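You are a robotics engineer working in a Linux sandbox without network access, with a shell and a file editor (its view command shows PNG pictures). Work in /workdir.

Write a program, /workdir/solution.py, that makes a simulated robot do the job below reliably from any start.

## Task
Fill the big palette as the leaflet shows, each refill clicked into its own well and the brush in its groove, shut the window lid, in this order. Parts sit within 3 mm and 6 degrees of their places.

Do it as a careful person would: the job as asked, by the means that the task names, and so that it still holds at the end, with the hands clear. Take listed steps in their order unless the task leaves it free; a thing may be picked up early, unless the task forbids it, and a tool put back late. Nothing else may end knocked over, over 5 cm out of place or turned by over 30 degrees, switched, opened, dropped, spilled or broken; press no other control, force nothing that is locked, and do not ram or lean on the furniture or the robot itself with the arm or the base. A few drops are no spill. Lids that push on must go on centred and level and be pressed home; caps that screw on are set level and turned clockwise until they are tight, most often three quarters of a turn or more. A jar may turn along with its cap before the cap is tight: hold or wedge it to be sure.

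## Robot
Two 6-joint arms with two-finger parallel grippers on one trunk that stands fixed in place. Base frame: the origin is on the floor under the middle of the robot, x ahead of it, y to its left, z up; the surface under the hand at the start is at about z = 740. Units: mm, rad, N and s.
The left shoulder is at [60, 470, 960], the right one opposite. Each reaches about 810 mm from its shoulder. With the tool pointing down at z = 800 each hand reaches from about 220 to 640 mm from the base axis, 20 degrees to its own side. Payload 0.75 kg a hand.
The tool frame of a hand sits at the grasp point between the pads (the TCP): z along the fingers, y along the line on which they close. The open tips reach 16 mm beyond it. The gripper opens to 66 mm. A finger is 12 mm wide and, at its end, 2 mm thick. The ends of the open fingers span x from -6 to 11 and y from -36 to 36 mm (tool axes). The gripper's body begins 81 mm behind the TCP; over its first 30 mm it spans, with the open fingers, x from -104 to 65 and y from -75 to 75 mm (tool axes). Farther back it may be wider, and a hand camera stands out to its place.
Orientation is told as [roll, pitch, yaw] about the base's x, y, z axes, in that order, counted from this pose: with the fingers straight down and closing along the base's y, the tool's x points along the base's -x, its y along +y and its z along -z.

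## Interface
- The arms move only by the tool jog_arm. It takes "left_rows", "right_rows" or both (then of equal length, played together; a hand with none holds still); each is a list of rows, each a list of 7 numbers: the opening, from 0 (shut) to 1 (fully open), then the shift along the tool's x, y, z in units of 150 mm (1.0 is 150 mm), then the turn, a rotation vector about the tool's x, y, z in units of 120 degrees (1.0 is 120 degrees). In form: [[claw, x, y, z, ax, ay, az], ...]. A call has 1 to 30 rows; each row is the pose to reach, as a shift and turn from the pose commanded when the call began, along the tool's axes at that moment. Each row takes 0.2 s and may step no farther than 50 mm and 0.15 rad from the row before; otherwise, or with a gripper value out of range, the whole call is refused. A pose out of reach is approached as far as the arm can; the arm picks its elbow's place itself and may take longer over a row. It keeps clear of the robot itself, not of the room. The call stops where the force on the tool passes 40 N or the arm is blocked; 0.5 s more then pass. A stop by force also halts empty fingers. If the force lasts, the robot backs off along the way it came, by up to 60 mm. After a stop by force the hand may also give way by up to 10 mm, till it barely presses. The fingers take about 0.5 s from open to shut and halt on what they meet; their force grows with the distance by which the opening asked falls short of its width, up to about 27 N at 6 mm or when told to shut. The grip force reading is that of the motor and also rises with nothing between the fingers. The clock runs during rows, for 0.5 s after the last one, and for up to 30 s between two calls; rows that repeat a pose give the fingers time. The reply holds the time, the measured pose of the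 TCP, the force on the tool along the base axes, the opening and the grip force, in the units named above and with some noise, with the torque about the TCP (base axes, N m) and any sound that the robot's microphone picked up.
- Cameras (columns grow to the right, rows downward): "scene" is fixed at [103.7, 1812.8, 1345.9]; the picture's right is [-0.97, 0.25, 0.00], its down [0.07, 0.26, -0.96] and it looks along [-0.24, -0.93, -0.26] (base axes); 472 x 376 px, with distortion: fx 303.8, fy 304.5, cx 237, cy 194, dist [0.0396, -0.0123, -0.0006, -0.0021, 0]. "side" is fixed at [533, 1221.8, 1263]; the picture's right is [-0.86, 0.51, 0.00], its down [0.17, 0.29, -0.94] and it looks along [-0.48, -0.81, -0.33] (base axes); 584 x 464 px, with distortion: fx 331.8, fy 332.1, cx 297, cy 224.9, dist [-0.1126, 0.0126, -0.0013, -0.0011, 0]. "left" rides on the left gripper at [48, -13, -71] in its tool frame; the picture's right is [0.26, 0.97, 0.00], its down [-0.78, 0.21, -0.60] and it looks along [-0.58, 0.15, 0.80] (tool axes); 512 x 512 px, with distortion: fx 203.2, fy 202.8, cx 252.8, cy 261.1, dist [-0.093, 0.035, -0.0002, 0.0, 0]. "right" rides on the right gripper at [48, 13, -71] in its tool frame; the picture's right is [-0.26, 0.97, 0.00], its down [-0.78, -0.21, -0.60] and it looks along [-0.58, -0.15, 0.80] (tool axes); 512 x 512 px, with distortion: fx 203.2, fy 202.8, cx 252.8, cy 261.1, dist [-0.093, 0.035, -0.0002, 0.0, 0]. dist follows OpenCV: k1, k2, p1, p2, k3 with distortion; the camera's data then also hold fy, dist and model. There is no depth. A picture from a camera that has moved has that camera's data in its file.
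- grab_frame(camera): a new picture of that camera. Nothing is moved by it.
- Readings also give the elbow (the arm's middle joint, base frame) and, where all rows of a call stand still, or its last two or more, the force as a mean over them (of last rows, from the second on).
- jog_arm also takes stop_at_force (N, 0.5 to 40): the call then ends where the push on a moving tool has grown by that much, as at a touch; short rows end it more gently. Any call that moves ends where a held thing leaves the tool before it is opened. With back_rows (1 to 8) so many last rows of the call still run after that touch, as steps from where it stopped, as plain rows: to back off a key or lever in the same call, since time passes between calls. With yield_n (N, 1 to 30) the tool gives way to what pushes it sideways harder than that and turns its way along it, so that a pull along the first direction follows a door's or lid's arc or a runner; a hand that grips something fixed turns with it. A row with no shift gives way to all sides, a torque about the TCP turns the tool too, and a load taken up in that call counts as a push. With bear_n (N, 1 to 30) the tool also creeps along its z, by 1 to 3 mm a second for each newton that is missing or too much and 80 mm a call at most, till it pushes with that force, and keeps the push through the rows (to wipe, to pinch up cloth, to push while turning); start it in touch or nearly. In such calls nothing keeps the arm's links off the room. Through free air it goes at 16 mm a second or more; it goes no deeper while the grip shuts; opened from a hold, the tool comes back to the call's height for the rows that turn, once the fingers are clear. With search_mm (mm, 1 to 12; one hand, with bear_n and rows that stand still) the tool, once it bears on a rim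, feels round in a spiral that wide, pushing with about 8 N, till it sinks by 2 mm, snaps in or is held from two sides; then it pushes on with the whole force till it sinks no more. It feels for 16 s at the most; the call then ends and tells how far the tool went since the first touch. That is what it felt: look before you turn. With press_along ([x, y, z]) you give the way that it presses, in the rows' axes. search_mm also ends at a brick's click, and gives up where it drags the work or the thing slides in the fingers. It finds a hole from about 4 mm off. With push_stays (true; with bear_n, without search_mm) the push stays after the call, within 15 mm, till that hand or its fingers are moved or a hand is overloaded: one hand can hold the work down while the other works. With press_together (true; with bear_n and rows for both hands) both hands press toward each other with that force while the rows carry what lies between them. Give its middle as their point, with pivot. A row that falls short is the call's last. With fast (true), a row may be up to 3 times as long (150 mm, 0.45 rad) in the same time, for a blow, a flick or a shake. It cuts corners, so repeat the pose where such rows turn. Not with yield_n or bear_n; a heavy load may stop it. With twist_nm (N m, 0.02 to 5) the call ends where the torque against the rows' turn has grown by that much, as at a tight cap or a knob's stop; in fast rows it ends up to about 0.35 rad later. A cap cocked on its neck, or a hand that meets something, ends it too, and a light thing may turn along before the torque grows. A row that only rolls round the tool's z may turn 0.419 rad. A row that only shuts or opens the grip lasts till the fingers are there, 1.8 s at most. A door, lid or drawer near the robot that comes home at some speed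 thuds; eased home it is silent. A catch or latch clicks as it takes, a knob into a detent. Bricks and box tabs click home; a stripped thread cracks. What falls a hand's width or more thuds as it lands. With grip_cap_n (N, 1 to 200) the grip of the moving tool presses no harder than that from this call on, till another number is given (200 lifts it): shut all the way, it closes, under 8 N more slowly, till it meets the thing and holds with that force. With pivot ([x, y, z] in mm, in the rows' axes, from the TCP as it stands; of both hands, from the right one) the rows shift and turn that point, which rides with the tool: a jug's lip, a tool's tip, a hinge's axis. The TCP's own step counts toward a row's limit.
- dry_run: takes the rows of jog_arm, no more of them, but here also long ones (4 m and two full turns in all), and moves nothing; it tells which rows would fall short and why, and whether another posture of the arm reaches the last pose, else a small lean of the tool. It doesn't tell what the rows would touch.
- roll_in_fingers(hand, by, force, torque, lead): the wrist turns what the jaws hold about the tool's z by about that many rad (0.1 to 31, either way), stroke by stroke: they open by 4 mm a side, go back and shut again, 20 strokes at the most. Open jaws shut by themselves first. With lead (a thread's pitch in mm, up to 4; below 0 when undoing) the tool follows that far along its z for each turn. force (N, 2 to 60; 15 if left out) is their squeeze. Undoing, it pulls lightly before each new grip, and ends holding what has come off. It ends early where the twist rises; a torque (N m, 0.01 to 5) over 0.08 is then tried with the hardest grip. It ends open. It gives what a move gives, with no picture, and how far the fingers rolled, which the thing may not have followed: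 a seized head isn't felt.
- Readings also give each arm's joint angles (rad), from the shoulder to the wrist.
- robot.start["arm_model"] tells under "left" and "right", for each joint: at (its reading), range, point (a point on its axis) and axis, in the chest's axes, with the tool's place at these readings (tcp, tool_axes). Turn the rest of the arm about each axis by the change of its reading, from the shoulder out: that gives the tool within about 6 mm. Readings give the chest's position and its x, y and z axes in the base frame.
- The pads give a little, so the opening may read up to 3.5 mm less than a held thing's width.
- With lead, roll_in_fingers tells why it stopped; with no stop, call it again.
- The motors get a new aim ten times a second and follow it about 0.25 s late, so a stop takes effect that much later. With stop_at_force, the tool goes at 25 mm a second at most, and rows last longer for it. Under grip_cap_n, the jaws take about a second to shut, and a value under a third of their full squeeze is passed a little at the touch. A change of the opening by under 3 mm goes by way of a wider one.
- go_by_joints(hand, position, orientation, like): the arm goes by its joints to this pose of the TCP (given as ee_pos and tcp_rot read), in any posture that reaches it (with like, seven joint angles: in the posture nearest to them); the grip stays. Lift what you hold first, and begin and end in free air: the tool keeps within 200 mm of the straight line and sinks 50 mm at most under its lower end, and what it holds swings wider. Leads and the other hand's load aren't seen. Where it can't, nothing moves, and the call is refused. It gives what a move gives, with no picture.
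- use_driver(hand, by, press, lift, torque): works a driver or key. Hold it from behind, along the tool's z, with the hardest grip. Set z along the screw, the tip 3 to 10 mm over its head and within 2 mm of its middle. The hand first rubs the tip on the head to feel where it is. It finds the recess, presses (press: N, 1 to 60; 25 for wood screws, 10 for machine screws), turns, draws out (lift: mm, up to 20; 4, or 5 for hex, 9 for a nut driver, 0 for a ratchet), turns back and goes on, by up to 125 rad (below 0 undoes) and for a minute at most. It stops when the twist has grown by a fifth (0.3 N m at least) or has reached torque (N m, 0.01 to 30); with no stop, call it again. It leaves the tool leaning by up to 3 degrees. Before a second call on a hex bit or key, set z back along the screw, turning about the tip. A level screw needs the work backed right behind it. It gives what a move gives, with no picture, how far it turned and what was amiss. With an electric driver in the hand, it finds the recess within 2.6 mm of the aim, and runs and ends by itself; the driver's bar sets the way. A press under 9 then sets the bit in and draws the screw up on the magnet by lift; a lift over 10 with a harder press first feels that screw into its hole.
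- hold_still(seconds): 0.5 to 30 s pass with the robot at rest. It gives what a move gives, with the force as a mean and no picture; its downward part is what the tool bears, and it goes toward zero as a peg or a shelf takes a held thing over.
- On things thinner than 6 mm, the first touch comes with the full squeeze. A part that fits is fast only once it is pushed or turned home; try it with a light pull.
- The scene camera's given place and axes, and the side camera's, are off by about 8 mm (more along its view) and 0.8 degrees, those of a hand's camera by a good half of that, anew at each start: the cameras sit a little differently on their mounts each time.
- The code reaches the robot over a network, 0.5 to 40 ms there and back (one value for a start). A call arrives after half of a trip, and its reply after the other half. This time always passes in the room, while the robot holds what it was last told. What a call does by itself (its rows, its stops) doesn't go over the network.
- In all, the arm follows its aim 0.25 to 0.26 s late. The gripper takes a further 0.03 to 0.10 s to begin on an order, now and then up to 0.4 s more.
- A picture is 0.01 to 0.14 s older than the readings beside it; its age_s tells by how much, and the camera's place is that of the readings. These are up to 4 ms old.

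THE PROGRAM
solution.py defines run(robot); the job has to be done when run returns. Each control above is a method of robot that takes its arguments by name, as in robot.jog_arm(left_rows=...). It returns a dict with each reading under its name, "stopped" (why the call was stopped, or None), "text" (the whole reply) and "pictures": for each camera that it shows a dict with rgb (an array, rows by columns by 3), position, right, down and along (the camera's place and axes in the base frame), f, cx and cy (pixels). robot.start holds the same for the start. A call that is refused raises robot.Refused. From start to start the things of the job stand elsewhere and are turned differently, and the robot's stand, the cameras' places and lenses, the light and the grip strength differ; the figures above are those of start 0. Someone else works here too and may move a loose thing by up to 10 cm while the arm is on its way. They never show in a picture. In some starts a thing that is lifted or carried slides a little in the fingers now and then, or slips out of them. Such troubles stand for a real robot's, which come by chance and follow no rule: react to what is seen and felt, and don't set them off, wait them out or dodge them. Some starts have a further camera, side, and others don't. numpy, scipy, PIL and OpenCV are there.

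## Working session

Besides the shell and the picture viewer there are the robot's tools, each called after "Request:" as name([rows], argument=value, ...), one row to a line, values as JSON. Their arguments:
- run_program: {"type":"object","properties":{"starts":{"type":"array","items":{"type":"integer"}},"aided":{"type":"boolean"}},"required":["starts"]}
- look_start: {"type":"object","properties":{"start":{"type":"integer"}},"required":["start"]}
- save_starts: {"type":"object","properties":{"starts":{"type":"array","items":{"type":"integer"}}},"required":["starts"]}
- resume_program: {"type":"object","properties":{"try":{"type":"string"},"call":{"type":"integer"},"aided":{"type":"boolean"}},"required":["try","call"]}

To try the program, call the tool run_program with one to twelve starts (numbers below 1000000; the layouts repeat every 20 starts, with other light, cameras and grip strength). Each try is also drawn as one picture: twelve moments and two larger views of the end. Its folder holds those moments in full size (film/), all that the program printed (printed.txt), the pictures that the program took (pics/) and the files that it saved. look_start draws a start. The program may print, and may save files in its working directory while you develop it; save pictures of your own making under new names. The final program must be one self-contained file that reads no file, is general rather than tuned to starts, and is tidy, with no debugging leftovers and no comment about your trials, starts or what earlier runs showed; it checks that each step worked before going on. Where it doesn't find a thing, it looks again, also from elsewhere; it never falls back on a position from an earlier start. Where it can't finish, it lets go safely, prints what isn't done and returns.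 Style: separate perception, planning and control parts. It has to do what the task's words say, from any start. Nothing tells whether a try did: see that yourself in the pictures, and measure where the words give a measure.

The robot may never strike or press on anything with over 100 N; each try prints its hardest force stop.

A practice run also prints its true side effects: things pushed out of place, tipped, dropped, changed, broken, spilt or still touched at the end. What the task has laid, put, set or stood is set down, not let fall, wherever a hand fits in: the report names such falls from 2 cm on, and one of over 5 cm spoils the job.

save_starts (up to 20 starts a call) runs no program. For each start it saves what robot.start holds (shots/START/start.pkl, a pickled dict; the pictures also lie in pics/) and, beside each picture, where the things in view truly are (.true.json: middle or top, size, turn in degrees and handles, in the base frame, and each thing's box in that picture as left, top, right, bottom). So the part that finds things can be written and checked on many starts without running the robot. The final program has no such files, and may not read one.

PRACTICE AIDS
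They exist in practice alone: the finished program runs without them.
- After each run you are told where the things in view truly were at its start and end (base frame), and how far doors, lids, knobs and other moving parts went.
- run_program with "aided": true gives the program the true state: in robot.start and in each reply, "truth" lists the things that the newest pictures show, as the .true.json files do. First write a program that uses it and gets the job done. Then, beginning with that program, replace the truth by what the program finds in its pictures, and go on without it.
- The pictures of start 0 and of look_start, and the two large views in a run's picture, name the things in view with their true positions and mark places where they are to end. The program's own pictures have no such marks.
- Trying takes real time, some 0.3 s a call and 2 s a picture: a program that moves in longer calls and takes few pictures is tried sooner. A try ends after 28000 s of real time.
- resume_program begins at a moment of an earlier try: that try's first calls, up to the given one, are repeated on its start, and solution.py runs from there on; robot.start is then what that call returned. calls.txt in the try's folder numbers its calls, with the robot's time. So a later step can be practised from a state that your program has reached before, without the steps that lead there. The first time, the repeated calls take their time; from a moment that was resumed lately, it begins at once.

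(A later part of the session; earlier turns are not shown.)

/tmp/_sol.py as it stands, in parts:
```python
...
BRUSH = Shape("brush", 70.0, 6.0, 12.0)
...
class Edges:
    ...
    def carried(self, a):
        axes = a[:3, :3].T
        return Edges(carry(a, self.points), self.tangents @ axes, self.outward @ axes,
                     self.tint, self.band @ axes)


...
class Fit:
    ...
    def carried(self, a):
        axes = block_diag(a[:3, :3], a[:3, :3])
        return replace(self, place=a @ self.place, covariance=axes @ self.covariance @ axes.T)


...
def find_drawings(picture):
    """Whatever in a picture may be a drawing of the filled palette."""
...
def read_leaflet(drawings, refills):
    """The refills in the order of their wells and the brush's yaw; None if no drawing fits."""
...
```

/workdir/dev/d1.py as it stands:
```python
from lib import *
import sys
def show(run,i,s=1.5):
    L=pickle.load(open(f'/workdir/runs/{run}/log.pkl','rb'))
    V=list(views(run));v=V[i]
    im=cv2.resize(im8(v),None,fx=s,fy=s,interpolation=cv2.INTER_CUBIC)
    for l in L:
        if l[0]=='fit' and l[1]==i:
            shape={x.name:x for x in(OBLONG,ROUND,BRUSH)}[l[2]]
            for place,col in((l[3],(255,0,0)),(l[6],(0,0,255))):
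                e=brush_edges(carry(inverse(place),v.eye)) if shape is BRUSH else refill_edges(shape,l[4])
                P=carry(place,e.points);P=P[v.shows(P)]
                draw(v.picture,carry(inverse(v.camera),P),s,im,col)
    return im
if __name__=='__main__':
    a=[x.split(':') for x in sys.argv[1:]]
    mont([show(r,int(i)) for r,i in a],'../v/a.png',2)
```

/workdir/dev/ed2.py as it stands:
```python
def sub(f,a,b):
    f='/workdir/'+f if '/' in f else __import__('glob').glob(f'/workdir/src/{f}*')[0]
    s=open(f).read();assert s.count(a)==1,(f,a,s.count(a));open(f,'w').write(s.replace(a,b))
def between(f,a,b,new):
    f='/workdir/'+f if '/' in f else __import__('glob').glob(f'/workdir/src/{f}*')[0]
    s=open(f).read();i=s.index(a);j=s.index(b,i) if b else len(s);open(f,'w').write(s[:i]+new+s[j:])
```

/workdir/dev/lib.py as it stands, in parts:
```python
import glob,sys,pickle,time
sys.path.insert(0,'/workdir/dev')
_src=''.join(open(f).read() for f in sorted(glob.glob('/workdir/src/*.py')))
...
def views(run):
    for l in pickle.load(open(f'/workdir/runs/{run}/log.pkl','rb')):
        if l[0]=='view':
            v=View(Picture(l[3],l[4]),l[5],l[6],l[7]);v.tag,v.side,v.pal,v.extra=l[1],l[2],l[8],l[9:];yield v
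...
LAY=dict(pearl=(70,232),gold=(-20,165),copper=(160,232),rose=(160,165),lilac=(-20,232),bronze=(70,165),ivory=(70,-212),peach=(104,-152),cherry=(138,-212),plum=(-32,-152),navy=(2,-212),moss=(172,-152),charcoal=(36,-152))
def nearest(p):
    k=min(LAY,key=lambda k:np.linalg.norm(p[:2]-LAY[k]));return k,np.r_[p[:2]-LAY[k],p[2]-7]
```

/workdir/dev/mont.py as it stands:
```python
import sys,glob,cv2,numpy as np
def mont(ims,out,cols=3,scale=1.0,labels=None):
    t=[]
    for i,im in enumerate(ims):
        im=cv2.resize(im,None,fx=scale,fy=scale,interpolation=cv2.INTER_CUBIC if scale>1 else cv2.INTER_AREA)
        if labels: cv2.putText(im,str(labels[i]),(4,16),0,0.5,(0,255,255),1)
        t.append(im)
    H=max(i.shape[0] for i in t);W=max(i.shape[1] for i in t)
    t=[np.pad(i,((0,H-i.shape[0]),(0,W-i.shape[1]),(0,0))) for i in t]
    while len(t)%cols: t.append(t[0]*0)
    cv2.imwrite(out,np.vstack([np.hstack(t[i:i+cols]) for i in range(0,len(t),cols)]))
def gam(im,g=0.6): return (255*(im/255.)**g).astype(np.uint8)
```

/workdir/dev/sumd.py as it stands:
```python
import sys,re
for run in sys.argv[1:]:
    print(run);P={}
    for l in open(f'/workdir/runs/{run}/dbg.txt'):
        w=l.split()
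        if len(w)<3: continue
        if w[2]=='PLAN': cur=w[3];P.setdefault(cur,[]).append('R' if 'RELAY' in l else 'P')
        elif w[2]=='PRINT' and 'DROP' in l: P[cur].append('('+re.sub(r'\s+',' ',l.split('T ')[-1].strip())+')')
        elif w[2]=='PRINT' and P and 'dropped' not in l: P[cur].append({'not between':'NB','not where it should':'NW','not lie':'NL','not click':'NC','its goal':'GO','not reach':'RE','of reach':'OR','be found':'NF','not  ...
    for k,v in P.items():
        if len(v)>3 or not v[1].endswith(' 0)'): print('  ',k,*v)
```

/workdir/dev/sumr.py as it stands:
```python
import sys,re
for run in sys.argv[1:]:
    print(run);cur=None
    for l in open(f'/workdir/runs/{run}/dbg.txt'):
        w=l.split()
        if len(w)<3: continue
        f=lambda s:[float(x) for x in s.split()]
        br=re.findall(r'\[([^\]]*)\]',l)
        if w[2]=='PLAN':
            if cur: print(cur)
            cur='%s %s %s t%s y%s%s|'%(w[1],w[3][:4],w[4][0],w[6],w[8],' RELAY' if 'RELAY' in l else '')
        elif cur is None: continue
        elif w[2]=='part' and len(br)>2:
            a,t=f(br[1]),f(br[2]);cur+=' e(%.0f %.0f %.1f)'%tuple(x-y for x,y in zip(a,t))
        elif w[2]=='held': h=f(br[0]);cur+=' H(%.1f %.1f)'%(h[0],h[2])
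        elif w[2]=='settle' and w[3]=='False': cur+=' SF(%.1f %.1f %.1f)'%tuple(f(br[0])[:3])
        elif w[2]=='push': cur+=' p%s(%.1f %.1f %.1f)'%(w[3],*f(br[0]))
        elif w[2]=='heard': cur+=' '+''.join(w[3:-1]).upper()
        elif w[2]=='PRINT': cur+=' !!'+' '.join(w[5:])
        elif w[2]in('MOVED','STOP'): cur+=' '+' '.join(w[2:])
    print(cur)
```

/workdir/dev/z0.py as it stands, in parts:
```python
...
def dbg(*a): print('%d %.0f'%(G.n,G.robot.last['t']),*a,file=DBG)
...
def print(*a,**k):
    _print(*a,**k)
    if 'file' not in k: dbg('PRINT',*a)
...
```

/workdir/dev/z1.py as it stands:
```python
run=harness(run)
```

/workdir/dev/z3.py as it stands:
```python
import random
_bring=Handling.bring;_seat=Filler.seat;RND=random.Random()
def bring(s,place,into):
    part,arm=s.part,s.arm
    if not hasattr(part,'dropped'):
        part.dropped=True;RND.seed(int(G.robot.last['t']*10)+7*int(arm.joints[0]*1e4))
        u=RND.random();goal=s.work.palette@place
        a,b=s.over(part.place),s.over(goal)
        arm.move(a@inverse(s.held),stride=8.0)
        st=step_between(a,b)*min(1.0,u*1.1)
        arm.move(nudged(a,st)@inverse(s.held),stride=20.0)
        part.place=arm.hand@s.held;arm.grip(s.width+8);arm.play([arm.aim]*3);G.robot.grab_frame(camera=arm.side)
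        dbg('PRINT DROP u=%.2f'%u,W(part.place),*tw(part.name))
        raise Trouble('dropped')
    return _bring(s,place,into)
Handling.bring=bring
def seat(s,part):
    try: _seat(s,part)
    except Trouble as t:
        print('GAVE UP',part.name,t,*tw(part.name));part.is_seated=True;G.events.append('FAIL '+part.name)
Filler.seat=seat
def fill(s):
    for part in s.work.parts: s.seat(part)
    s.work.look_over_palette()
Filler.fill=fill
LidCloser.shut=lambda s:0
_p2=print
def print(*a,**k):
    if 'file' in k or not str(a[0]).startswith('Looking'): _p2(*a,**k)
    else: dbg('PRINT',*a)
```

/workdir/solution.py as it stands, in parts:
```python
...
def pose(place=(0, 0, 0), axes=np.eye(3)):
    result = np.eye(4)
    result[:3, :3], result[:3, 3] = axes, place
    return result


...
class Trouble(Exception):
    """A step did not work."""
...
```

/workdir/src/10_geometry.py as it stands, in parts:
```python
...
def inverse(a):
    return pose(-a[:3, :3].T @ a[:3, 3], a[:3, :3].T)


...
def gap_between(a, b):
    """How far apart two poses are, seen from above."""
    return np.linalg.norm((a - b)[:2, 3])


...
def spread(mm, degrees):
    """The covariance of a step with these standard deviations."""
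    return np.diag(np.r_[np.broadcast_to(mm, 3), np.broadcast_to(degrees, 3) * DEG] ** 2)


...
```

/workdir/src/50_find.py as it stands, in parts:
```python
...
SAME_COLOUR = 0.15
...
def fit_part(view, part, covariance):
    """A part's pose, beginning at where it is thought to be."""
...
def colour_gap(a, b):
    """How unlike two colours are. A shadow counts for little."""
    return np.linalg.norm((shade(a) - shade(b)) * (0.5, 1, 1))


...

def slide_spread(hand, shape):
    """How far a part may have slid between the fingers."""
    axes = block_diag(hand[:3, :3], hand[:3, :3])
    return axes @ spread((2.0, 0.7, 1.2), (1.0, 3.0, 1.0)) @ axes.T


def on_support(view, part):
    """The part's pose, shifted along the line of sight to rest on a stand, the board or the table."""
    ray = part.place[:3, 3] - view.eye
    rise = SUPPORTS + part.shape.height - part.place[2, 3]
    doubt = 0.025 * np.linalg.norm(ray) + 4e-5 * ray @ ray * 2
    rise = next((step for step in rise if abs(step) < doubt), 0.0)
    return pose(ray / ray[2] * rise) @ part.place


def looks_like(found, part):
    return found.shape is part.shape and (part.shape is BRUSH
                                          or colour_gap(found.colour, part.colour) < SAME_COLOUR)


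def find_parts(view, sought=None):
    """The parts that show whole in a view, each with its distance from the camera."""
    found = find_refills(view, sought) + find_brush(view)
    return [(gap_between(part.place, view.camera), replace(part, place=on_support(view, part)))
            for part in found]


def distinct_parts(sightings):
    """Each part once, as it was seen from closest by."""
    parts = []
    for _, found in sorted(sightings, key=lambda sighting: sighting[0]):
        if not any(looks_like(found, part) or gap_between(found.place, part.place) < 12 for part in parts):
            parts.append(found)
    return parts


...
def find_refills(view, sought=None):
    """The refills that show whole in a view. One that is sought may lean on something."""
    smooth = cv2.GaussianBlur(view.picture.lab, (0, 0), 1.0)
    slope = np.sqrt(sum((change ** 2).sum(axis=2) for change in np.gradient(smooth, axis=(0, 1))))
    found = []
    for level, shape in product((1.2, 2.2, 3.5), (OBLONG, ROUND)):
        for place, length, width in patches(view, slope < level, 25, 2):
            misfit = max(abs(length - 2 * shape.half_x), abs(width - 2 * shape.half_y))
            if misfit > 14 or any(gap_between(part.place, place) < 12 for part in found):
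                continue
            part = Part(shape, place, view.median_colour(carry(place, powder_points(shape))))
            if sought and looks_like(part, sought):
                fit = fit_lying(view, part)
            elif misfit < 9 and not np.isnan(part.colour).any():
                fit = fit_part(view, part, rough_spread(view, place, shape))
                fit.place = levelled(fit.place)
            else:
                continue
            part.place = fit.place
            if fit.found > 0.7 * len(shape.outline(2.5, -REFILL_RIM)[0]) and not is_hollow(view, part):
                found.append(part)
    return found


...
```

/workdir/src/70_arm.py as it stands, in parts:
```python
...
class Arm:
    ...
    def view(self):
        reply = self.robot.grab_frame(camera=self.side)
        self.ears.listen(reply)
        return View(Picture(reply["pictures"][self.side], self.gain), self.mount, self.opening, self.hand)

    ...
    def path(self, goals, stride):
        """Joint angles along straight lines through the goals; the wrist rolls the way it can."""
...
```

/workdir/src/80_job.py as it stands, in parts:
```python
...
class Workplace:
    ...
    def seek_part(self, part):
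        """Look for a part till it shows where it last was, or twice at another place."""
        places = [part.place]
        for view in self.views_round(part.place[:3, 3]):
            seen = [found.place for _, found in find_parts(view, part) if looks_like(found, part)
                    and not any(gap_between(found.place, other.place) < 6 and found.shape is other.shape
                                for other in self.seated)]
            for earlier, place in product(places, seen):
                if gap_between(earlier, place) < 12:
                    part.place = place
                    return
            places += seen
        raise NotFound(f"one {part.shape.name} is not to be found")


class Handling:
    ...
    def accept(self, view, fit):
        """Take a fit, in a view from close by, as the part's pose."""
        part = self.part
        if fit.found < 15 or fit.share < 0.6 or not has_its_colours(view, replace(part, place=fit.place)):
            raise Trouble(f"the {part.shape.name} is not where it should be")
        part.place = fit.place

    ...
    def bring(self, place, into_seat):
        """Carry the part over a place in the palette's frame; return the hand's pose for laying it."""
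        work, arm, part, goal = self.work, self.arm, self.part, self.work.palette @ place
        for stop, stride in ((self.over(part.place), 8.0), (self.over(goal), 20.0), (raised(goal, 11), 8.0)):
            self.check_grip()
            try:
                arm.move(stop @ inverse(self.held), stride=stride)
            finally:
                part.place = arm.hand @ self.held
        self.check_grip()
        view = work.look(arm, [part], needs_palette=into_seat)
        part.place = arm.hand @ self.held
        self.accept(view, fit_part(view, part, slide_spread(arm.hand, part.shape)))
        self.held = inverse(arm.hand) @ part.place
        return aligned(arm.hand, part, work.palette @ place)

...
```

```bash
cd /workdir/dev; cat > /tmp/e.py <<'E'
import sys;sys.path.insert(0,'/workdir/dev')
from ed2 import *
sub('80','''            seen = [found.place for _, found in find_parts(view, part) if looks_like(found, part)
                    and not any(gap_between(found.place, other.place) < 6 and found.shape is other.shape
                                for other in self.seated)]
''','''            seen = [found.place for _, found in find_parts(view, part)
                    if best_match(found, self.parts) is part]
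''')
between('50','def looks_like(found, part):','def find_parts','''def best_match(found, parts):
    """The one of these parts that a found part looks like, or None."""
    gaps = {part: 0 if part.shape is BRUSH else colour_gap(found.colour, part.colour)
            for part in parts if part.shape is found.shape}
    return min((part for part in gaps if gaps[part] < SAME_COLOUR), key=gaps.get, default=None)


''')
sub('50','if not any(looks_like(found, part) or gap_between(found.place, part.place) < 12 for part in parts):','if not best_match(found, parts) and all(gap_between(found.place, part.place) > 12 for part in parts):')
sub('50','if sought and looks_like(part, sought):','if sought and best_match(part, [sought]):')
sub('80','''        self.accept(view, fit_part(view, part, slide_spread(arm.hand, part.shape)))
''','''        self.accept(view, fit_held(view, part))
''')
between('50','def slide_spread(hand, shape):','def on_support','''def fit_held(view, part):
    """The pose of a part that may have slid between the fingers, a little or far."""
    slide = Fit(view.hand, spread((2.0, 0.7, 1.2), (1.0, 3.0, 1.0))).carried(view.hand).covariance
    near, far = (fit_part(view, part, slide * size ** 2) for size in (1, 3))
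    return far if far.found > near.found + 0.15 * near.sought else near


''')
E
python /tmp/e.py; cat > c4.py <<'E'
from lib import *
for run in sys.argv[1:]:
    V=[v for v in views(run) if v.extra[1] is None];S=[];D=[]
    for v in V:
        if v.tag=='look_over': S+=find_parts(v);D+=list(find_drawings(v.picture));pal=v.pal
    P=distinct_parts(S);R=[p for p in P if p.shape is not BRUSH];E=[]
    for p in R:
        p.name,d=nearest((inverse(pal)@p.place)[:3,3]);E.append(d)
        if np.linalg.norm(d)>6: print('FALSE',p.name,d)
    r=read_leaflet(D,R);print(run,len(V),len(S),len(P),r and [p.name for p in r[0]]==list(LAY),np.abs(E).max(0))
E
python c4.py $(cd ../runs; ls -d 022_* 023_*)
```

```text
022_start22 6 26 14 True [1.7  1.01 0.  ]
022_start23 6 26 14 True [0.65 2.31 0.  ]
022_start24 6 26 14 True [0.93 1.21 0.  ]
022_start26 6 27 14 True [1.36 1.42 0.  ]
022_start29 7 26 14 True [0.8  1.24 0.  ]
022_start30 6 26 14 True [0.71 3.56 0.  ]
FALSE charcoal [ 1.06  1.18 -7.  ]
022_start31 6 26 14 True [1.06 2.64 7.  ]
FALSE charcoal [ 1.27  1.17 -7.  ]
022_start35 8 26 14 True [1.57 1.17 7.  ]
FALSE moss [188.42  38.21   0.  ]
022_start39 6 28 15 True [188.42  38.21   0.  ]
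022_start8 6 26 14 True [4.24 1.59 0.  ]
023_start40 6 25 14 True [0.69 1.24 0.  ]
023_start41 6 27 14 True [0.91 0.43 0.  ]
023_start45 6 26 14 True [0.6  1.98 0.  ]
023_start47 7 27 14 True [0.48 2.5  0.  ]
023_start48 6 26 14 True [1.31 1.61 0.  ]
023_start57 7 26 14 True [1.55 2.52 0.  ]
```

```bash
cd /workdir/dev; python - <<'E'
from ed2 import *
sub('dev/z3.py',"""        raise Trouble('dropped')""","""        if RND.random()<0.2:
            a=RND.random()*6.28;part.place=pose((90*math.cos(a)*(0.3 if math.cos(a)>0 else 1),90*math.sin(a),0))@part.place;dbg('PRINT MISLED')
        raise Trouble('dropped')""")
sub('dev/z3.py',"u=RND.random();","u=RND.random()**0.7;")
E
cd ..; cat src/*.py dev/z0.py dev/z3.py dev/z1.py > solution.py; python -c "import solution"
```

```text
(no output)
```

Request:
run_program(starts=[60,64,65,67,75,77], aided=true)

```text
start 60: the program ran to its end; ended at 1091 s after 693 calls; force stops 0; side effects: none; picture: runs/025_start60/film.png
truly, at the start (base frame, mm): pink eye brush middle [375.0, -330.0, 761.0], turned 0.0 degrees; pearl highlighter refill middle [375.0, 172.0, 759.0], turned -90.0 degrees; gold highlighter refill middle [285.0, 105.0, 759.0], turned -90.0 degrees; copper highlighter refill middle [465.0, 172.0, 759.0], turned -90.0 degrees; rose highlighter refill middle [465.0, 105.0, 759.0], turned -90.0 degrees; lilac highlighter refill middle [285.0, 172.0, 759.0], turned -90.0 degrees; bronze highlighter refill middle [375.0, 105.0, 759.0], turned -90.0 degrees; ivory eyeshadow refill middle [375.0, -272.0, 759.0], turned 90.0 degrees; peach eyeshadow refill middle [409.0, -212.0, 759.0], turned 90.0 degrees; cherry eyeshadow refill middle [443.0, -272.0, 759.0], turned 90.0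 degrees; plum eyeshadow refill middle [273.0, -212.0, 759.0], turned 90.0 degrees; navy eyeshadow refill middle [307.0, -272.0, 759.0], turned 90.0 degrees; moss eyeshadow refill middle [477.0, -212.0, 759.0], turned 90.0 degrees; charcoal eyeshadow refill middle [341.0, -212.0, 759.0], turned 90.0 degrees; window lid middle [445.0, -60.0, 750.0], turned to 180.0 degrees (shut 0.0, open 180.0); big refill palette middle [307.0, -60.0, 754.0], turned -90.0 degrees
truly, at the end (base frame, mm): pink eye brush middle [322.0, -150.0, 763.0], turned -69.0 degrees; pearl highlighter refill middle [269.0, 24.0, 758.0], turned -90.0 degrees; gold highlighter refill middle [268.0, -11.0, 758.0], turned -90.0 degrees; copper highlighter refill middle [268.0, -46.0, 758.0], turned -90.0 degrees; rose highlighter refill middle [268.0, -81.0, 758.0], turned -90.0 degrees; lilac highlighter refill middle [268.0, -115.0, 758.0], turned -90.0 degrees; bronze highlighter refill middle [268.0, -150.0, 758.0], turned 91.0 degrees; ivory eyeshadow refill middle [351.0, 28.0, 758.0], turned 179.0 degrees; peach eyeshadow refill middle [351.0, -2.0, 758.0], turned -167.0 degrees; cherry eyeshadow refill middle [351.0, -33.0, 758.0], turned 132.0 degrees; plum eyeshadow refill middle [351.0, -64.0, 758.0], turned 65.0 degrees; navy eyeshadow refill middle [351.0, -94.0, 758.0], turned 37.0 degrees; moss eyeshadow refill middle [350.0, -125.0, 758.0], turned 147.0 degrees; charcoal eyeshadow refill middle [350.0, -155.0, 758.0], turned 69.0 degrees; window lid middle [444.0, -64.0, 750.0], turned to 180.0 degrees (shut 0.0, open 180.0); white wash cloth middle [505.0, -492.0, 759.0]
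truly, parts that move: window lid turns from 0 (shut) to 180 (open) degrees: 180 at the start, 179.5 to 180 on the way, 180 at the end
GAVE UP brush one brush is not to be found T [ 18. -87.  13.] -69.0 90
Done: the refills and the brush are in place, and the lid is shut.
calls 693 sim 1090.6 real 921 cpu 125 {'grab_frame': 129, 'jog_arm': 652} ['moved bronze', 'moved bronze', 'moved copper', 'moved rose', 'moved pal', 'moved copper', 'moved rose', 'moved pal', 'FAIL brush']

start 64: the program ran to its end; ended at 1066 s after 710 calls; force stops 0; side effects: none; picture: runs/025_start64/film.png
truly, at the start (base frame, mm): pink eye brush middle [375.0, -380.0, 761.0], turned 0.0 degrees; pearl highlighter refill middle [375.0, 122.0, 759.0], turned -90.0 degrees; gold highlighter refill middle [285.0, 55.0, 759.0], turned -90.0 degrees; copper highlighter refill middle [465.0, 122.0, 759.0], turned -90.0 degrees; rose highlighter refill middle [465.0, 55.0, 759.0], turned -90.0 degrees; lilac highlighter refill middle [285.0, 122.0, 759.0], turned -90.0 degrees; bronze highlighter refill middle [375.0, 55.0, 759.0], turned -90.0 degrees; ivory eyeshadow refill middle [375.0, -322.0, 759.0], turned 90.0 degrees; peach eyeshadow refill middle [409.0, -262.0, 759.0], turned 90.0 degrees; cherry eyeshadow refill middle [443.0, -322.0, 759.0], turned 90.0 degrees; plum eyeshadow refill middle [273.0, -262.0, 759.0], turned 90.0 degrees; navy eyeshadow refill middle [307.0, -322.0, 759.0], turned 90.0 degrees; moss eyeshadow refill middle [477.0, -262.0, 759.0], turned 90.0 degrees; charcoal eyeshadow refill middle [341.0, -262.0, 759.0], turned 90.0 degrees; window lid middle [445.0, -110.0, 750.0], turned to 180.0 degrees (shut 0.0, open 180.0);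 big refill palette middle [307.0, -110.0, 754.0], turned -90.0 degrees
truly, at the end (base frame, mm): pink eye brush middle [316.0, -110.0, 758.0], turned -89.0 degrees; pearl highlighter refill middle [269.0, -23.0, 758.0], turned -90.0 degrees; gold highlighter refill middle [269.0, -58.0, 758.0], turned -90.0 degrees; copper highlighter refill middle [269.0, -93.0, 758.0], turned -90.0 degrees; rose highlighter refill middle [269.0, -128.0, 758.0], turned -90.0 degrees; lilac highlighter refill middle [269.0, -162.0, 758.0], turned -90.0 degrees; bronze highlighter refill middle [269.0, -197.0, 758.0], turned -90.0 degrees; ivory eyeshadow refill middle [352.0, -18.0, 758.0], turned 25.0 degrees; peach eyeshadow refill middle [352.0, -49.0, 758.0], turned 84.0 degrees; cherry eyeshadow refill middle [352.0, -80.0, 758.0], turned 161.0 degrees; plum eyeshadow refill middle [352.0, -110.0, 758.0], turned 18.0 degrees; navy eyeshadow refill middle [352.0, -141.0, 758.0], turned 148.0 degrees; moss eyeshadow refill middle [352.0, -171.0, 758.0], turned 17.0 degrees; charcoal eyeshadow refill middle [352.0, -202.0, 758.0], turned 118.0 degrees; window lid middle [445.0, -110.0, 750.0], turned to 180.0 degrees (shut 0.0, open 180.0); white wash cloth middle [505.0, -542.0, 759.0]
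truly, parts that move: window lid turns from 0 (shut) to 180 (open) degrees: 180 at the start, 180 to 180 on the way, 180 at the end
Done: the refills and the brush are in place, and the lid is shut.
calls 710 sim 1066.3 real 885 cpu 113 {'grab_frame': 109, 'jog_arm': 648} ['moved charcoal', 'moved charcoal']

start 65: the program ran to its end; ended at 1089 s after 730 calls; force stops 0; side effects: none; picture: runs/025_start65/film.png
truly, at the start (base frame, mm): pink eye brush middle [425.0, -330.0, 761.0], turned 0.0 degrees; pearl highlighter refill middle [425.0, 172.0, 759.0], turned -90.0 degrees; gold highlighter refill middle [335.0, 105.0, 759.0], turned -90.0 degrees; copper highlighter refill middle [515.0, 172.0, 759.0], turned -90.0 degrees; rose highlighter refill middle [515.0, 105.0, 759.0], turned -90.0 degrees; lilac highlighter refill middle [335.0, 172.0, 759.0], turned -90.0 degrees; bronze highlighter refill middle [425.0, 105.0, 759.0], turned -90.0 degrees; ivory eyeshadow refill middle [425.0, -272.0, 759.0], turned 90.0 degrees; peach eyeshadow refill middle [459.0, -212.0, 759.0], turned 90.0 degrees; cherry eyeshadow refill middle [493.0, -272.0, 759.0], turned 90.0 degrees; plum eyeshadow refill middle [323.0, -212.0, 759.0], turned 90.0 degrees; navy eyeshadow refill middle [357.0, -272.0, 759.0], turned 90.0 degrees; moss eyeshadow refill middle [527.0, -212.0, 759.0], turned 90.0 degrees; charcoal eyeshadow refill middle [391.0, -212.0, 759.0], turned 90.0 degrees; window lid middle [495.0, -60.0, 750.0], turned to 180.0 degrees (shut 0.0, open 180.0); big refill palette middle [357.0, -60.0, 754.0], turned -90.0 degrees
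truly, at the end (base frame, mm): pink eye brush middle [368.0, -61.0, 758.0], turned -88.0 degrees; pearl highlighter refill middle [318.0, 25.0, 758.0], turned -88.0 degrees; gold highlighter refill middle [320.0, -9.0, 759.0], turned -88.0 degrees; copper highlighter refill middle [320.0, -44.0, 758.0], turned -88.0 degrees; rose highlighter refill middle [321.0, -79.0, 758.0], turned -88.0 degrees; lilac highlighter refill middle [322.0, -114.0, 758.0], turned -88.0 degrees; bronze highlighter refill middle [323.0, -148.0, 758.0], turned -88.0 degrees; ivory eyeshadow refill middle [401.0, 33.0, 758.0], turned -82.0 degrees; peach eyeshadow refill middle [401.0, 2.0, 758.0], turned 157.0 degrees; cherry eyeshadow refill middle [402.0, -29.0, 758.0], turned 72.0 degrees; plum eyeshadow refill middle [403.0, -59.0, 758.0], turned 79.0 degrees; navy eyeshadow refill middle [404.0, -90.0, 758.0], turned 115.0 degrees; moss eyeshadow refill middle [405.0, -120.0, 758.0], turned -146.0 degrees; charcoal eyeshadow refill middle [406.0, -151.0, 758.0], turned 83.0 degrees; window lid middle [497.0, -57.0, 750.0], turned to 180.0 degrees (shut 0.0, open 180.0); white wash cloth middle [555.0, -492.0, 759.0]
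truly, parts that move: window lid turns from 0 (shut) to 180 (open) degrees: 180 at the start, 180 to 180 on the way, 180 at the end
Done: the refills and the brush are in place, and the lid is shut.
calls 730 sim 1088.7 real 951 cpu 133 {'grab_frame': 114, 'jog_arm': 688} []

start 67: the program ran to its end; ended at 1094 s after 697 calls; force stops 0; side effects: none; picture: runs/025_start67/film.png
truly, at the start (base frame, mm): pink eye brush middle [425.0, -430.0, 761.0], turned 0.0 degrees; pearl highlighter refill middle [425.0, 72.0, 759.0], turned -90.0 degrees; gold highlighter refill middle [335.0, 5.0, 759.0], turned -90.0 degrees; copper highlighter refill middle [515.0, 72.0, 759.0], turned -90.0 degrees; rose highlighter refill middle [515.0, 5.0, 759.0], turned -90.0 degrees; lilac highlighter refill middle [335.0, 72.0, 759.0], turned -90.0 degrees; bronze highlighter refill middle [425.0, 5.0, 759.0], turned -90.0 degrees; ivory eyeshadow refill middle [425.0, -372.0, 759.0], turned 90.0 degrees; peach eyeshadow refill middle [459.0, -312.0, 759.0], turned 90.0 degrees; cherry eyeshadow refill middle [493.0, -372.0, 759.0], turned 90.0 degrees; plum eyeshadow refill middle [323.0, -312.0, 759.0], turned 90.0 degrees; navy eyeshadow refill middle [357.0, -372.0, 759.0], turned 90.0 degrees; moss eyeshadow refill middle [527.0, -312.0, 759.0], turned 90.0 degrees; charcoal eyeshadow refill middle [391.0, -312.0, 759.0], turned 90.0 degrees; window lid middle [495.0, -160.0, 750.0], turned to 180.0 degrees (shut 0.0, open 180.0); big refill palette middle [357.0, -160.0, 754.0], turned -90.0 degrees
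truly, at the end (base frame, mm): pink eye brush middle [366.0, -162.0, 758.0], turned -90.0 degrees; pearl highlighter refill middle [318.0, -75.0, 758.0], turned -90.0 degrees; gold highlighter refill middle [318.0, -109.0, 758.0], turned -90.0 degrees; copper highlighter refill middle [319.0, -144.0, 758.0], turned -90.0 degrees; rose highlighter refill middle [319.0, -179.0, 758.0], turned -90.0 degrees; lilac highlighter refill middle [319.0, -214.0, 758.0], turned -90.0 degrees; bronze highlighter refill middle [319.0, -249.0, 758.0], turned -90.0 degrees; ivory eyeshadow refill middle [401.0, -70.0, 758.0], turned 154.0 degrees; peach eyeshadow refill middle [401.0, -100.0, 758.0], turned 5.0 degrees; cherry eyeshadow refill middle [401.0, -131.0, 758.0], turned 157.0 degrees; plum eyeshadow refill middle [401.0, -161.0, 758.0], turned 39.0 degrees; navy eyeshadow refill middle [401.0, -192.0, 758.0], turned 82.0 degrees; moss eyeshadow refill middle [456.0, -234.0, 754.0], turned -102.0 degrees; charcoal eyeshadow refill middle [401.0, -253.0, 758.0], turned 89.0 degrees; window lid middle [495.0, -161.0, 750.0], turned to 180.0 degrees (shut 0.0, open 180.0); white wash cloth middle [555.0, -592.0, 759.0]
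truly, parts that move: window lid turns from 0 (shut) to 180 (open) degrees: 180 at the start, 180 to 180 on the way, 180 at the end
GAVE UP moss one eyeshadow is not to be found T [101. -73.   2.] -102.0 180
Done: the refills and the brush are in place, and the lid is shut.
calls 697 sim 1094.3 real 908 cpu 126 {'grab_frame': 126, 'jog_arm': 639} ['moved bronze', 'moved bronze', 'moved bronze', 'FAIL moss']

start 75: the program ran to its end; ended at 1046 s after 710 calls; force stops 0; side effects: none; picture: runs/025_start75/film.png
truly, at the start (base frame, mm): pink eye brush middle [375.0, -430.0, 761.0], turned 0.0 degrees; pearl highlighter refill middle [375.0, 72.0, 759.0], turned -90.0 degrees; gold highlighter refill middle [285.0, 5.0, 759.0], turned -90.0 degrees; copper highlighter refill middle [465.0, 72.0, 759.0], turned -90.0 degrees; rose highlighter refill middle [465.0, 5.0, 759.0], turned -90.0 degrees; lilac highlighter refill middle [285.0, 72.0, 759.0], turned -90.0 degrees; bronze highlighter refill middle [375.0, 5.0, 759.0], turned -90.0 degrees; ivory eyeshadow refill middle [375.0, -372.0, 759.0], turned 90.0 degrees; peach eyeshadow refill middle [409.0, -312.0, 759.0], turned 90.0 degrees; cherry eyeshadow refill middle [443.0, -372.0, 759.0], turned 90.0 degrees; plum eyeshadow refill middle [273.0, -312.0, 759.0], turned 90.0 degrees; navy eyeshadow refill middle [307.0, -372.0, 759.0], turned 90.0 degrees; moss eyeshadow refill middle [477.0, -312.0, 759.0], turned 90.0 degrees; charcoal eyeshadow refill middle [341.0, -312.0, 759.0], turned 90.0 degrees; window lid middle [445.0, -160.0, 750.0], turned to 180.0 degrees (shut 0.0, open 180.0); big refill palette middle [307.0, -160.0, 754.0], turned -90.0 degrees
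truly, at the end (base frame, mm): pink eye brush middle [313.0, -163.0, 758.0], turned -88.0 degrees; pearl highlighter refill middle [265.0, -76.0, 758.0], turned -89.0 degrees; gold highlighter refill middle [265.0, -110.0, 758.0], turned -89.0 degrees; copper highlighter refill middle [266.0, -145.0, 758.0], turned -89.0 degrees; rose highlighter refill middle [267.0, -180.0, 758.0], turned -89.0 degrees; lilac highlighter refill middle [267.0, -215.0, 758.0], turned -89.0 degrees; bronze highlighter refill middle [268.0, -250.0, 758.0], turned -89.0 degrees; ivory eyeshadow refill middle [347.0, -69.0, 758.0], turned 6.0 degrees; peach eyeshadow refill middle [348.0, -100.0, 758.0], turned 89.0 degrees; cherry eyeshadow refill middle [348.0, -130.0, 758.0], turned 159.0 degrees; plum eyeshadow refill middle [349.0, -161.0, 758.0], turned 90.0 degrees; navy eyeshadow refill middle [349.0, -192.0, 758.0], turned 82.0 degrees; moss eyeshadow refill middle [350.0, -222.0, 758.0], turned 126.0 degrees; charcoal eyeshadow refill middle [350.0, -253.0, 758.0], turned 57.0 degrees; window lid middle [442.0, -159.0, 750.0], turned to 180.0 degrees (shut 0.0, open 180.0); white wash cloth middle [505.0, -592.0, 759.0]
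truly, parts that move: window lid turns from 0 (shut) to 180 (open) degrees: 180 at the start, 180 to 180 on the way, 180 at the end
Done: the refills and the brush are in place, and the lid is shut.
calls 710 sim 1046.1 real 917 cpu 130 {'grab_frame': 113, 'jog_arm': 653} []

start 77: the program ran to its end; ended at 991 s after 651 calls; force stops 0; side effects: none; picture: runs/025_start77/film.png
truly, at the start (base frame, mm): pink eye brush middle [475.0, -380.0, 761.0], turned 0.0 degrees; pearl highlighter refill middle [475.0, 122.0, 759.0], turned -90.0 degrees; gold highlighter refill middle [385.0, 55.0, 759.0], turned -90.0 degrees; copper highlighter refill middle [565.0, 122.0, 759.0], turned -90.0 degrees; rose highlighter refill middle [565.0, 55.0, 759.0], turned -90.0 degrees; lilac highlighter refill middle [385.0, 122.0, 759.0], turned -90.0 degrees; bronze highlighter refill middle [475.0, 55.0, 759.0], turned -90.0 degrees; ivory eyeshadow refill middle [475.0, -322.0, 759.0], turned 90.0 degrees; peach eyeshadow refill middle [509.0, -262.0, 759.0], turned 90.0 degrees; cherry eyeshadow refill middle [543.0, -322.0, 759.0], turned 90.0 degrees; plum eyeshadow refill middle [373.0, -262.0, 759.0], turned 90.0 degrees; navy eyeshadow refill middle [407.0, -322.0, 759.0], turned 90.0 degrees; moss eyeshadow refill middle [577.0, -262.0, 759.0], turned 90.0 degrees; charcoal eyeshadow refill middle [441.0, -262.0, 759.0], turned 90.0 degrees; window lid middle [545.0, -110.0, 750.0], turned to 180.0 degrees (shut 0.0, open 180.0); big refill palette middle [407.0, -110.0, 754.0], turned -90.0 degrees
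truly, at the end (base frame, mm): pink eye brush middle [415.0, -111.0, 758.0], turned -90.0 degrees; pearl highlighter refill middle [368.0, -24.0, 758.0], turned -90.0 degrees; gold highlighter refill middle [368.0, -59.0, 758.0], turned 90.0 degrees; copper highlighter refill middle [368.0, -94.0, 758.0], turned -90.0 degrees; rose highlighter refill middle [368.0, -129.0, 758.0], turned -90.0 degrees; lilac highlighter refill middle [368.0, -164.0, 758.0], turned -90.0 degrees; bronze highlighter refill middle [368.0, -198.0, 758.0], turned -90.0 degrees; ivory eyeshadow refill middle [450.0, -20.0, 758.0], turned 80.0 degrees; peach eyeshadow refill middle [450.0, -50.0, 758.0], turned 180.0 degrees; cherry eyeshadow refill middle [450.0, -81.0, 758.0], turned -178.0 degrees; plum eyeshadow refill middle [450.0, -111.0, 758.0], turned 87.0 degrees; navy eyeshadow refill middle [450.0, -142.0, 758.0], turned 73.0 degrees; moss eyeshadow refill middle [450.0, -173.0, 758.0], turned 124.0 degrees; charcoal eyeshadow refill middle [450.0, -203.0, 758.0], turned 81.0 degrees; window lid middle [544.0, -112.0, 750.0], turned to 180.0 degrees (shut 0.0, open 180.0); white wash cloth middle [605.0, -542.0, 759.0]
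truly, parts that move: window lid turns from 0 (shut) to 180 (open) degrees: 180 at the start, 180 to 180 on the way, 180 at the end
Done: the refills and the brush are in place, and the lid is shut.
calls 651 sim 990.7 real 821 cpu 111 {'grab_frame': 105, 'jog_arm': 586} []
```

```bash
cd /workdir/dev; python sumd.py $(cd ../runs; ls -d 025_*) | grep -v ") P$"; grep -n "STOP\|MOVED" ../runs/025_*/dbg.txt | cut -c9-170; awk '/PLAN brush/{f=1} f{print; n++} n>14{exit}' ../runs/025_start60/dbg.txt | cut -c1-150; grep -n "gold" ../runs/025_start65/dbg.txt | cut -c1-100;  python sumr.py 025_start65 | grep gold
```

```text
025_start60
   copper P ([124. 192. 0.] -78.0 0) MISLED P
   rose P ([42. 58. 9.] -89.0 0) MISLED P
   lilac P ([-36. -53. 7.] -90.0 0) MISLED P PW P
   moss P ([ 69. -86. 12.] 80.0 16) P P
   brush P ([ 18. -87. 13.] -69.0 90) NF Done: the refills
025_start64
   copper P ([104. 167. 11.] -89.0 27) R P
   rose P ([-6. 6. 12.] -91.0 17) R P
   lilac P ([-23. 148. 4.] -90.0 20) MISLED P
   ivory P ([ 53. -11. 9.] 100.0 0) MISLED P
   plum P ([ 3. -81. 9.] 94.0 0) MISLED P
   navy P ([ 15. -160. 7.] 97.0 44) P NW P P
   moss P ([ 89. -84. 11.] 92.0 85) MISLED P
   brush P ([ 48. -148. 8.] -41.0 25) P Done: the refills
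025_start65
   pearl P ([ 53. 208. 0.] -90.0 0) P P
   copper P ([14. 70. 9.] -90.0 0) MISLED P NB P
   rose P ([35.8 47.4 9. ] -88.0 0) MISLED P
   lilac P ([-24.7 75.5 14. ] -90.0 3) P P
   ivory P ([ 48.6 -24.8 9. ] 108.0 15) MISLED P P
   peach P ([58.9 -4. 9. ] 74.0 0) MISLED P
   cherry P ([ 132.6 -197.3 4. ] 90.0 22) MISLED P
   navy P ([ 43.5 -30.7 8. ] 65.0 12) P P
   charcoal P ([ 45. -115.8 6. ] 98.0 36) MISLED P
   brush P ([ 13.1 -84.4 13. ] -76.0 90) P NL P Done: the refills
025_start67
   pearl P ([ 16. 149. 10.] -89.0 26) P P GO R P
   gold P ([-35. 63. 10.] -93.0 20) MISLED P
   rose R ([ 16. 163. 4.] -90.0 9) MISLED P
   bronze P ([ 54. 127. 0.] -88.0 0) MISLED P P
   plum P ([46. 0. 7.] 82.0 0) MISLED P
   moss P ([101. -73. 2.] -102.0 180) MISLED NF
   brush P ([ 56. -221. 4.] -26.0 9) P P Done: the refills
025_start75
   pearl P ([ 48. 202. 0.] -90.0 0) MISLED P P
   gold P ([-32.9 64.6 11. ] -81.0 15) P P
   rose P ([ 4.3 17. 12. ] -90.0 7) R P
   moss P ([ 88.4 -92.5 2. ] 79.0 0) MISLED P NB P
   brush P ([ 26.3 -40.4 13. ] -87.0 115) MISLED P Done: the refills
025_start77
   copper P ([ 89. 153. 15.] -90.0 0) P P
   lilac R ([-18. 202. 0.] -90.0 0) MISLED P
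   bronze R ([ 27. 166. 0.] -90.0 0) MISLED R P
   ivory P ([47. 92. 7.] 81.0 0) MISLED P
   plum P ([ 24. -42. 9.] 100.0 0) MISLED P
   navy P ([ 21. -130. 0.] 85.0 0) P P
   charcoal P GO P
   brush P ([12. 21. 10.] -92.0 3) P Done: the refills
025_start60/dbg.txt:88:123 198 MOVED bronze [375.0, 106.0, 759.0] [379.0, 114.0, 767.0] -93.0
025_start60/dbg.txt:89:124 199 MOVED bronze [379.0, 114.0, 767.0] [377.0, 122.0, 762.0] -117.0
025_start60/dbg.txt:150:225 353 MOVED copper [269.0, -44.0, 758.0] [269.0, -45.0, 764.0] -90.0
025_start60/dbg.txt:151:225 353 MOVED rose [269.0, -78.0, 758.0] [269.0, -80.0, 766.0] -90.0
025_start60/dbg.txt:152:225 353 MOVED pal [307.0, -61.0, 754.0] [307.0, -62.0, 761.0] -90.0
025_start60/dbg.txt:155:229 357 MOVED copper [270.0, -43.0, 763.0] [268.0, -46.0, 758.0] -90.0
025_start60/dbg.txt:156:229 357 MOVED rose [269.0, -77.0, 765.0] [268.0, -80.0, 758.0] -90.0
025_start60/dbg.txt:157:229 357 MOVED pal [307.0, -60.0, 760.0] [306.0, -63.0, 754.0] -90.0
025_start64/dbg.txt:343:533 798 MOVED charcoal [341.0, -262.0, 759.0] [342.0, -267.0, 764.0] 85.0
025_start64/dbg.txt:346:541 807 MOVED charcoal [341.0, -264.0, 763.0] [342.0, -261.0, 759.0] 81.0
025_start67/dbg.txt:38:41 88 MOVED bronze [425.0, 5.0, 759.0] [424.0, 5.0, 764.0] -89.0
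025_start67/dbg.txt:143:217 368 MOVED bronze [424.0, 0.0, 763.0] [416.0, 1.0, 771.0] -94.0
025_start67/dbg.txt:146:225 376 MOVED bronze [415.0, 3.0, 769.0] [423.0, 4.0, 759.0] -87.0
025_start77/dbg.txt:381:584 891 STOP stopped in row 3 (right hand): the held thing left the tool; the commanded pose is now the measured one
616 960 PLAN brush right tilt -5 yaw 2 cost 1.5 
618 965  look#87 approach r [  64.1 -263.7   26.8] 0 0 [0. 0. 0. 0. 0. 0.] [306.0, -63.0, 754.0]
618 965   part 76 76 [-0.1 -0.8 -0.5  0.   0.   0.1] at [  72.3 -266.4   10.5] T [  71. -267.   11.] 0.0 0 lean 0
622 969   settle True [-0.9  1.1 -0.1  0.3  0.3 -0.3]
623 971   grip 0 11.0
626 976   grip 20.0 19.9
628 977 PRINT DROP u=0.63 [ 29.4 -82.6  25.7] T [ 18. -87.  13.] -69.0 90
629 979   grip 18.0 18.0
630 980 PRINT Looking again: dropped.
632 984  look#88 look_over r [ 19.3  -1.1 109.6] 491 543 [ 0.2  0.1  0.  -0.  -0.  -0. ] [306.0, -63.0, 754.0]
634 987  look#89 look_over r [ 48.4 -83.  110.5] 285 336 [-0.   0.1 -0.  -0.  -0.  -0. ] [306.0, -63.0, 754.0]
636 990  look#90 look_over r [-19.8 -81.5 109.8] 407 469 [ 0.2  0.2 -0.  -0.  -0.   0.1] [306.0, -63.0, 754.0]
638 993  look#91 look_over r [ 49.9  -3.3 109.4] 398 452 [-0.1  0.   0.1  0.   0.   0. ] [306.0, -63.0, 754.0]
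640 997  look#92 look_over r [  47.3 -164.   110.7] 141 179 [ 0.1 -0.2  0.1 -0.  -0.   0.1] [306.0, -63.0, 754.0]
642 1000  look#93 look_over r [ 98.  -84.4 108.7] 89 140 [-0.1 -0.1  0.1 -0.   0.1 -0.1] [306.0, -63.0, 754.0]
8:13 27   found gold [-20.  165.3   7. ] T [-20. 165.   7.] -90.0 0
56:75 110 PLAN gold left tilt -15 yaw 92 cost 1.4 
66:92 135 PLAN gold left tilt -20 yaw 93 cost 3.4 
110 gold l t-15 y92| e(0 0 1.3) !![-33.4 84.6 19.1] T [-33. 84. 14.] -90.0 0 !!dropped.
135 gold l t-20 y93| e(-0 -0 0.1) e(0 0 -0.2) H(-0.9 -2.9) p2(0.3 0.1 0.9) e(-0 0 -0.7) SNAP p7(-0.0 1.3 0.9)
```

```bash
cd /workdir/dev; grep -n "pop" ../runs/02[2-5]_*/dbg.txt | cut -c9-120; sed -n '78,92p' ../runs/025_start65/dbg.txt | cut -c1-140; sed -n '144,160p' ../runs/025_start60/dbg.txt | cut -c1-140; python d1.py 025_start60:88 025_start60:89
```

```text
022_start22/dbg.txt:163:242 327    heard pop push
022_start22/dbg.txt:200:298 397    heard pop push
022_start23/dbg.txt:169:243 331    heard pop push
022_start23/dbg.txt:224:326 429    heard pop push
022_start29/dbg.txt:68:81 116    heard pop push
022_start29/dbg.txt:90:120 166    heard pop grip
022_start35/dbg.txt:165:241 348    heard pop push
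022_start8/dbg.txt:185:267 372    heard pop grip
023_start40/dbg.txt:101:156 246    heard pop grip
025_start60/dbg.txt:158:229 357    heard pop follow
025_start65/dbg.txt:100:147 213    heard pop follow
025_start65/dbg.txt:361:548 809    heard pop push
112 161   part 58 58 [-0.3  0.2  0.8  0.9  0.4  0.2] at [-36.2  52.3   6.3] T [-36.  52.   7.] -90.0 0 lean 1
113 164   grip 0 0.4
115 166   settle True [ 0.5 -0.9  2.  -0.4 -0.2  0.1]
117 168    heard snap push
117 168   push 7 [-0.   1.3  0.9] F [2.4, -3.8, 7.2] T [-36.  52.   6.] -90.0 1
119 170 PLAN copper left tilt -20 yaw 92 cost 2.1 
121 173  look#17 approach l [160.7 229.   25.4] 11 12 [-0.4  0.1  0.  -0.   0.   0.1] [357.0, -60.0, 754.0]
121 173   part 58 58 [-3.2  1.3  1.3  0.   0.   0.2] at [159.9 233.2   8.3] T [160. 232.   7.] -90.0 0 lean 0
125 177   settle True [-0.8 -0.9 -0.7 -0.2  0.5 -0.3]
126 179   grip 0 48.1
129 184   grip 57.2 57.2
131 185 PRINT DROP u=0.68 [12.1 69.9 22.4] T [14. 70.  9.] -90.0 0
131 185 PRINT MISLED
132 186   grip 55.2 55.0
133 188 PRINT Looking again: dropped.
218 342 PLAN lilac right tilt -5 yaw 92 cost 0.9 
220 347  look#32 approach r [-34.8 -53.4  27.5] 395 463 [-0.  -0.3  0.2 -0.1  0.2 -0. ] [307.0, -60.0, 754.0]
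220 347   part 58 58 [ 0.2 -0.2  0.3  0.   0.   0.3] at [-35.9 -52.7   7.3] T [-36. -53.   7.] -90.0 0 lean 0
223 350   settle True [ 0.4  0.   0.7 -0.3 -0.1 -0.2]
224 352    heard snap grip
224 352   grip 0 48.3
225 353 MOVED copper [269.0, -44.0, 758.0] [269.0, -45.0, 764.0] -90.0
225 353 MOVED rose [269.0, -78.0, 758.0] [269.0, -80.0, 766.0] -90.0
225 353 MOVED pal [307.0, -61.0, 754.0] [307.0, -62.0, 761.0] -90.0
228 355  untracked#33 71 380 [-0.1 -0.5 -0.4 -0.1 -0.   0.1]
228 355  untracked#34 151 376 [ 3.2 -6.6  0.1  0.3 -0.1  1.3]
229 357 MOVED copper [270.0, -43.0, 763.0] [268.0, -46.0, 758.0] -90.0
229 357 MOVED rose [269.0, -77.0, 765.0] [268.0, -80.0, 758.0] -90.0
229 357 MOVED pal [307.0, -60.0, 760.0] [306.0, -63.0, 754.0] -90.0
229 357    heard pop follow
231 359   settle True [ 0.3  0.2  0.5 -0.1 -0.   0. ]
233 360   push 2 [ 0.2 -0.2  3.6] F [-3.1, -4.0, 2.0] T [-35. -51.   9.] -90.0 1
```

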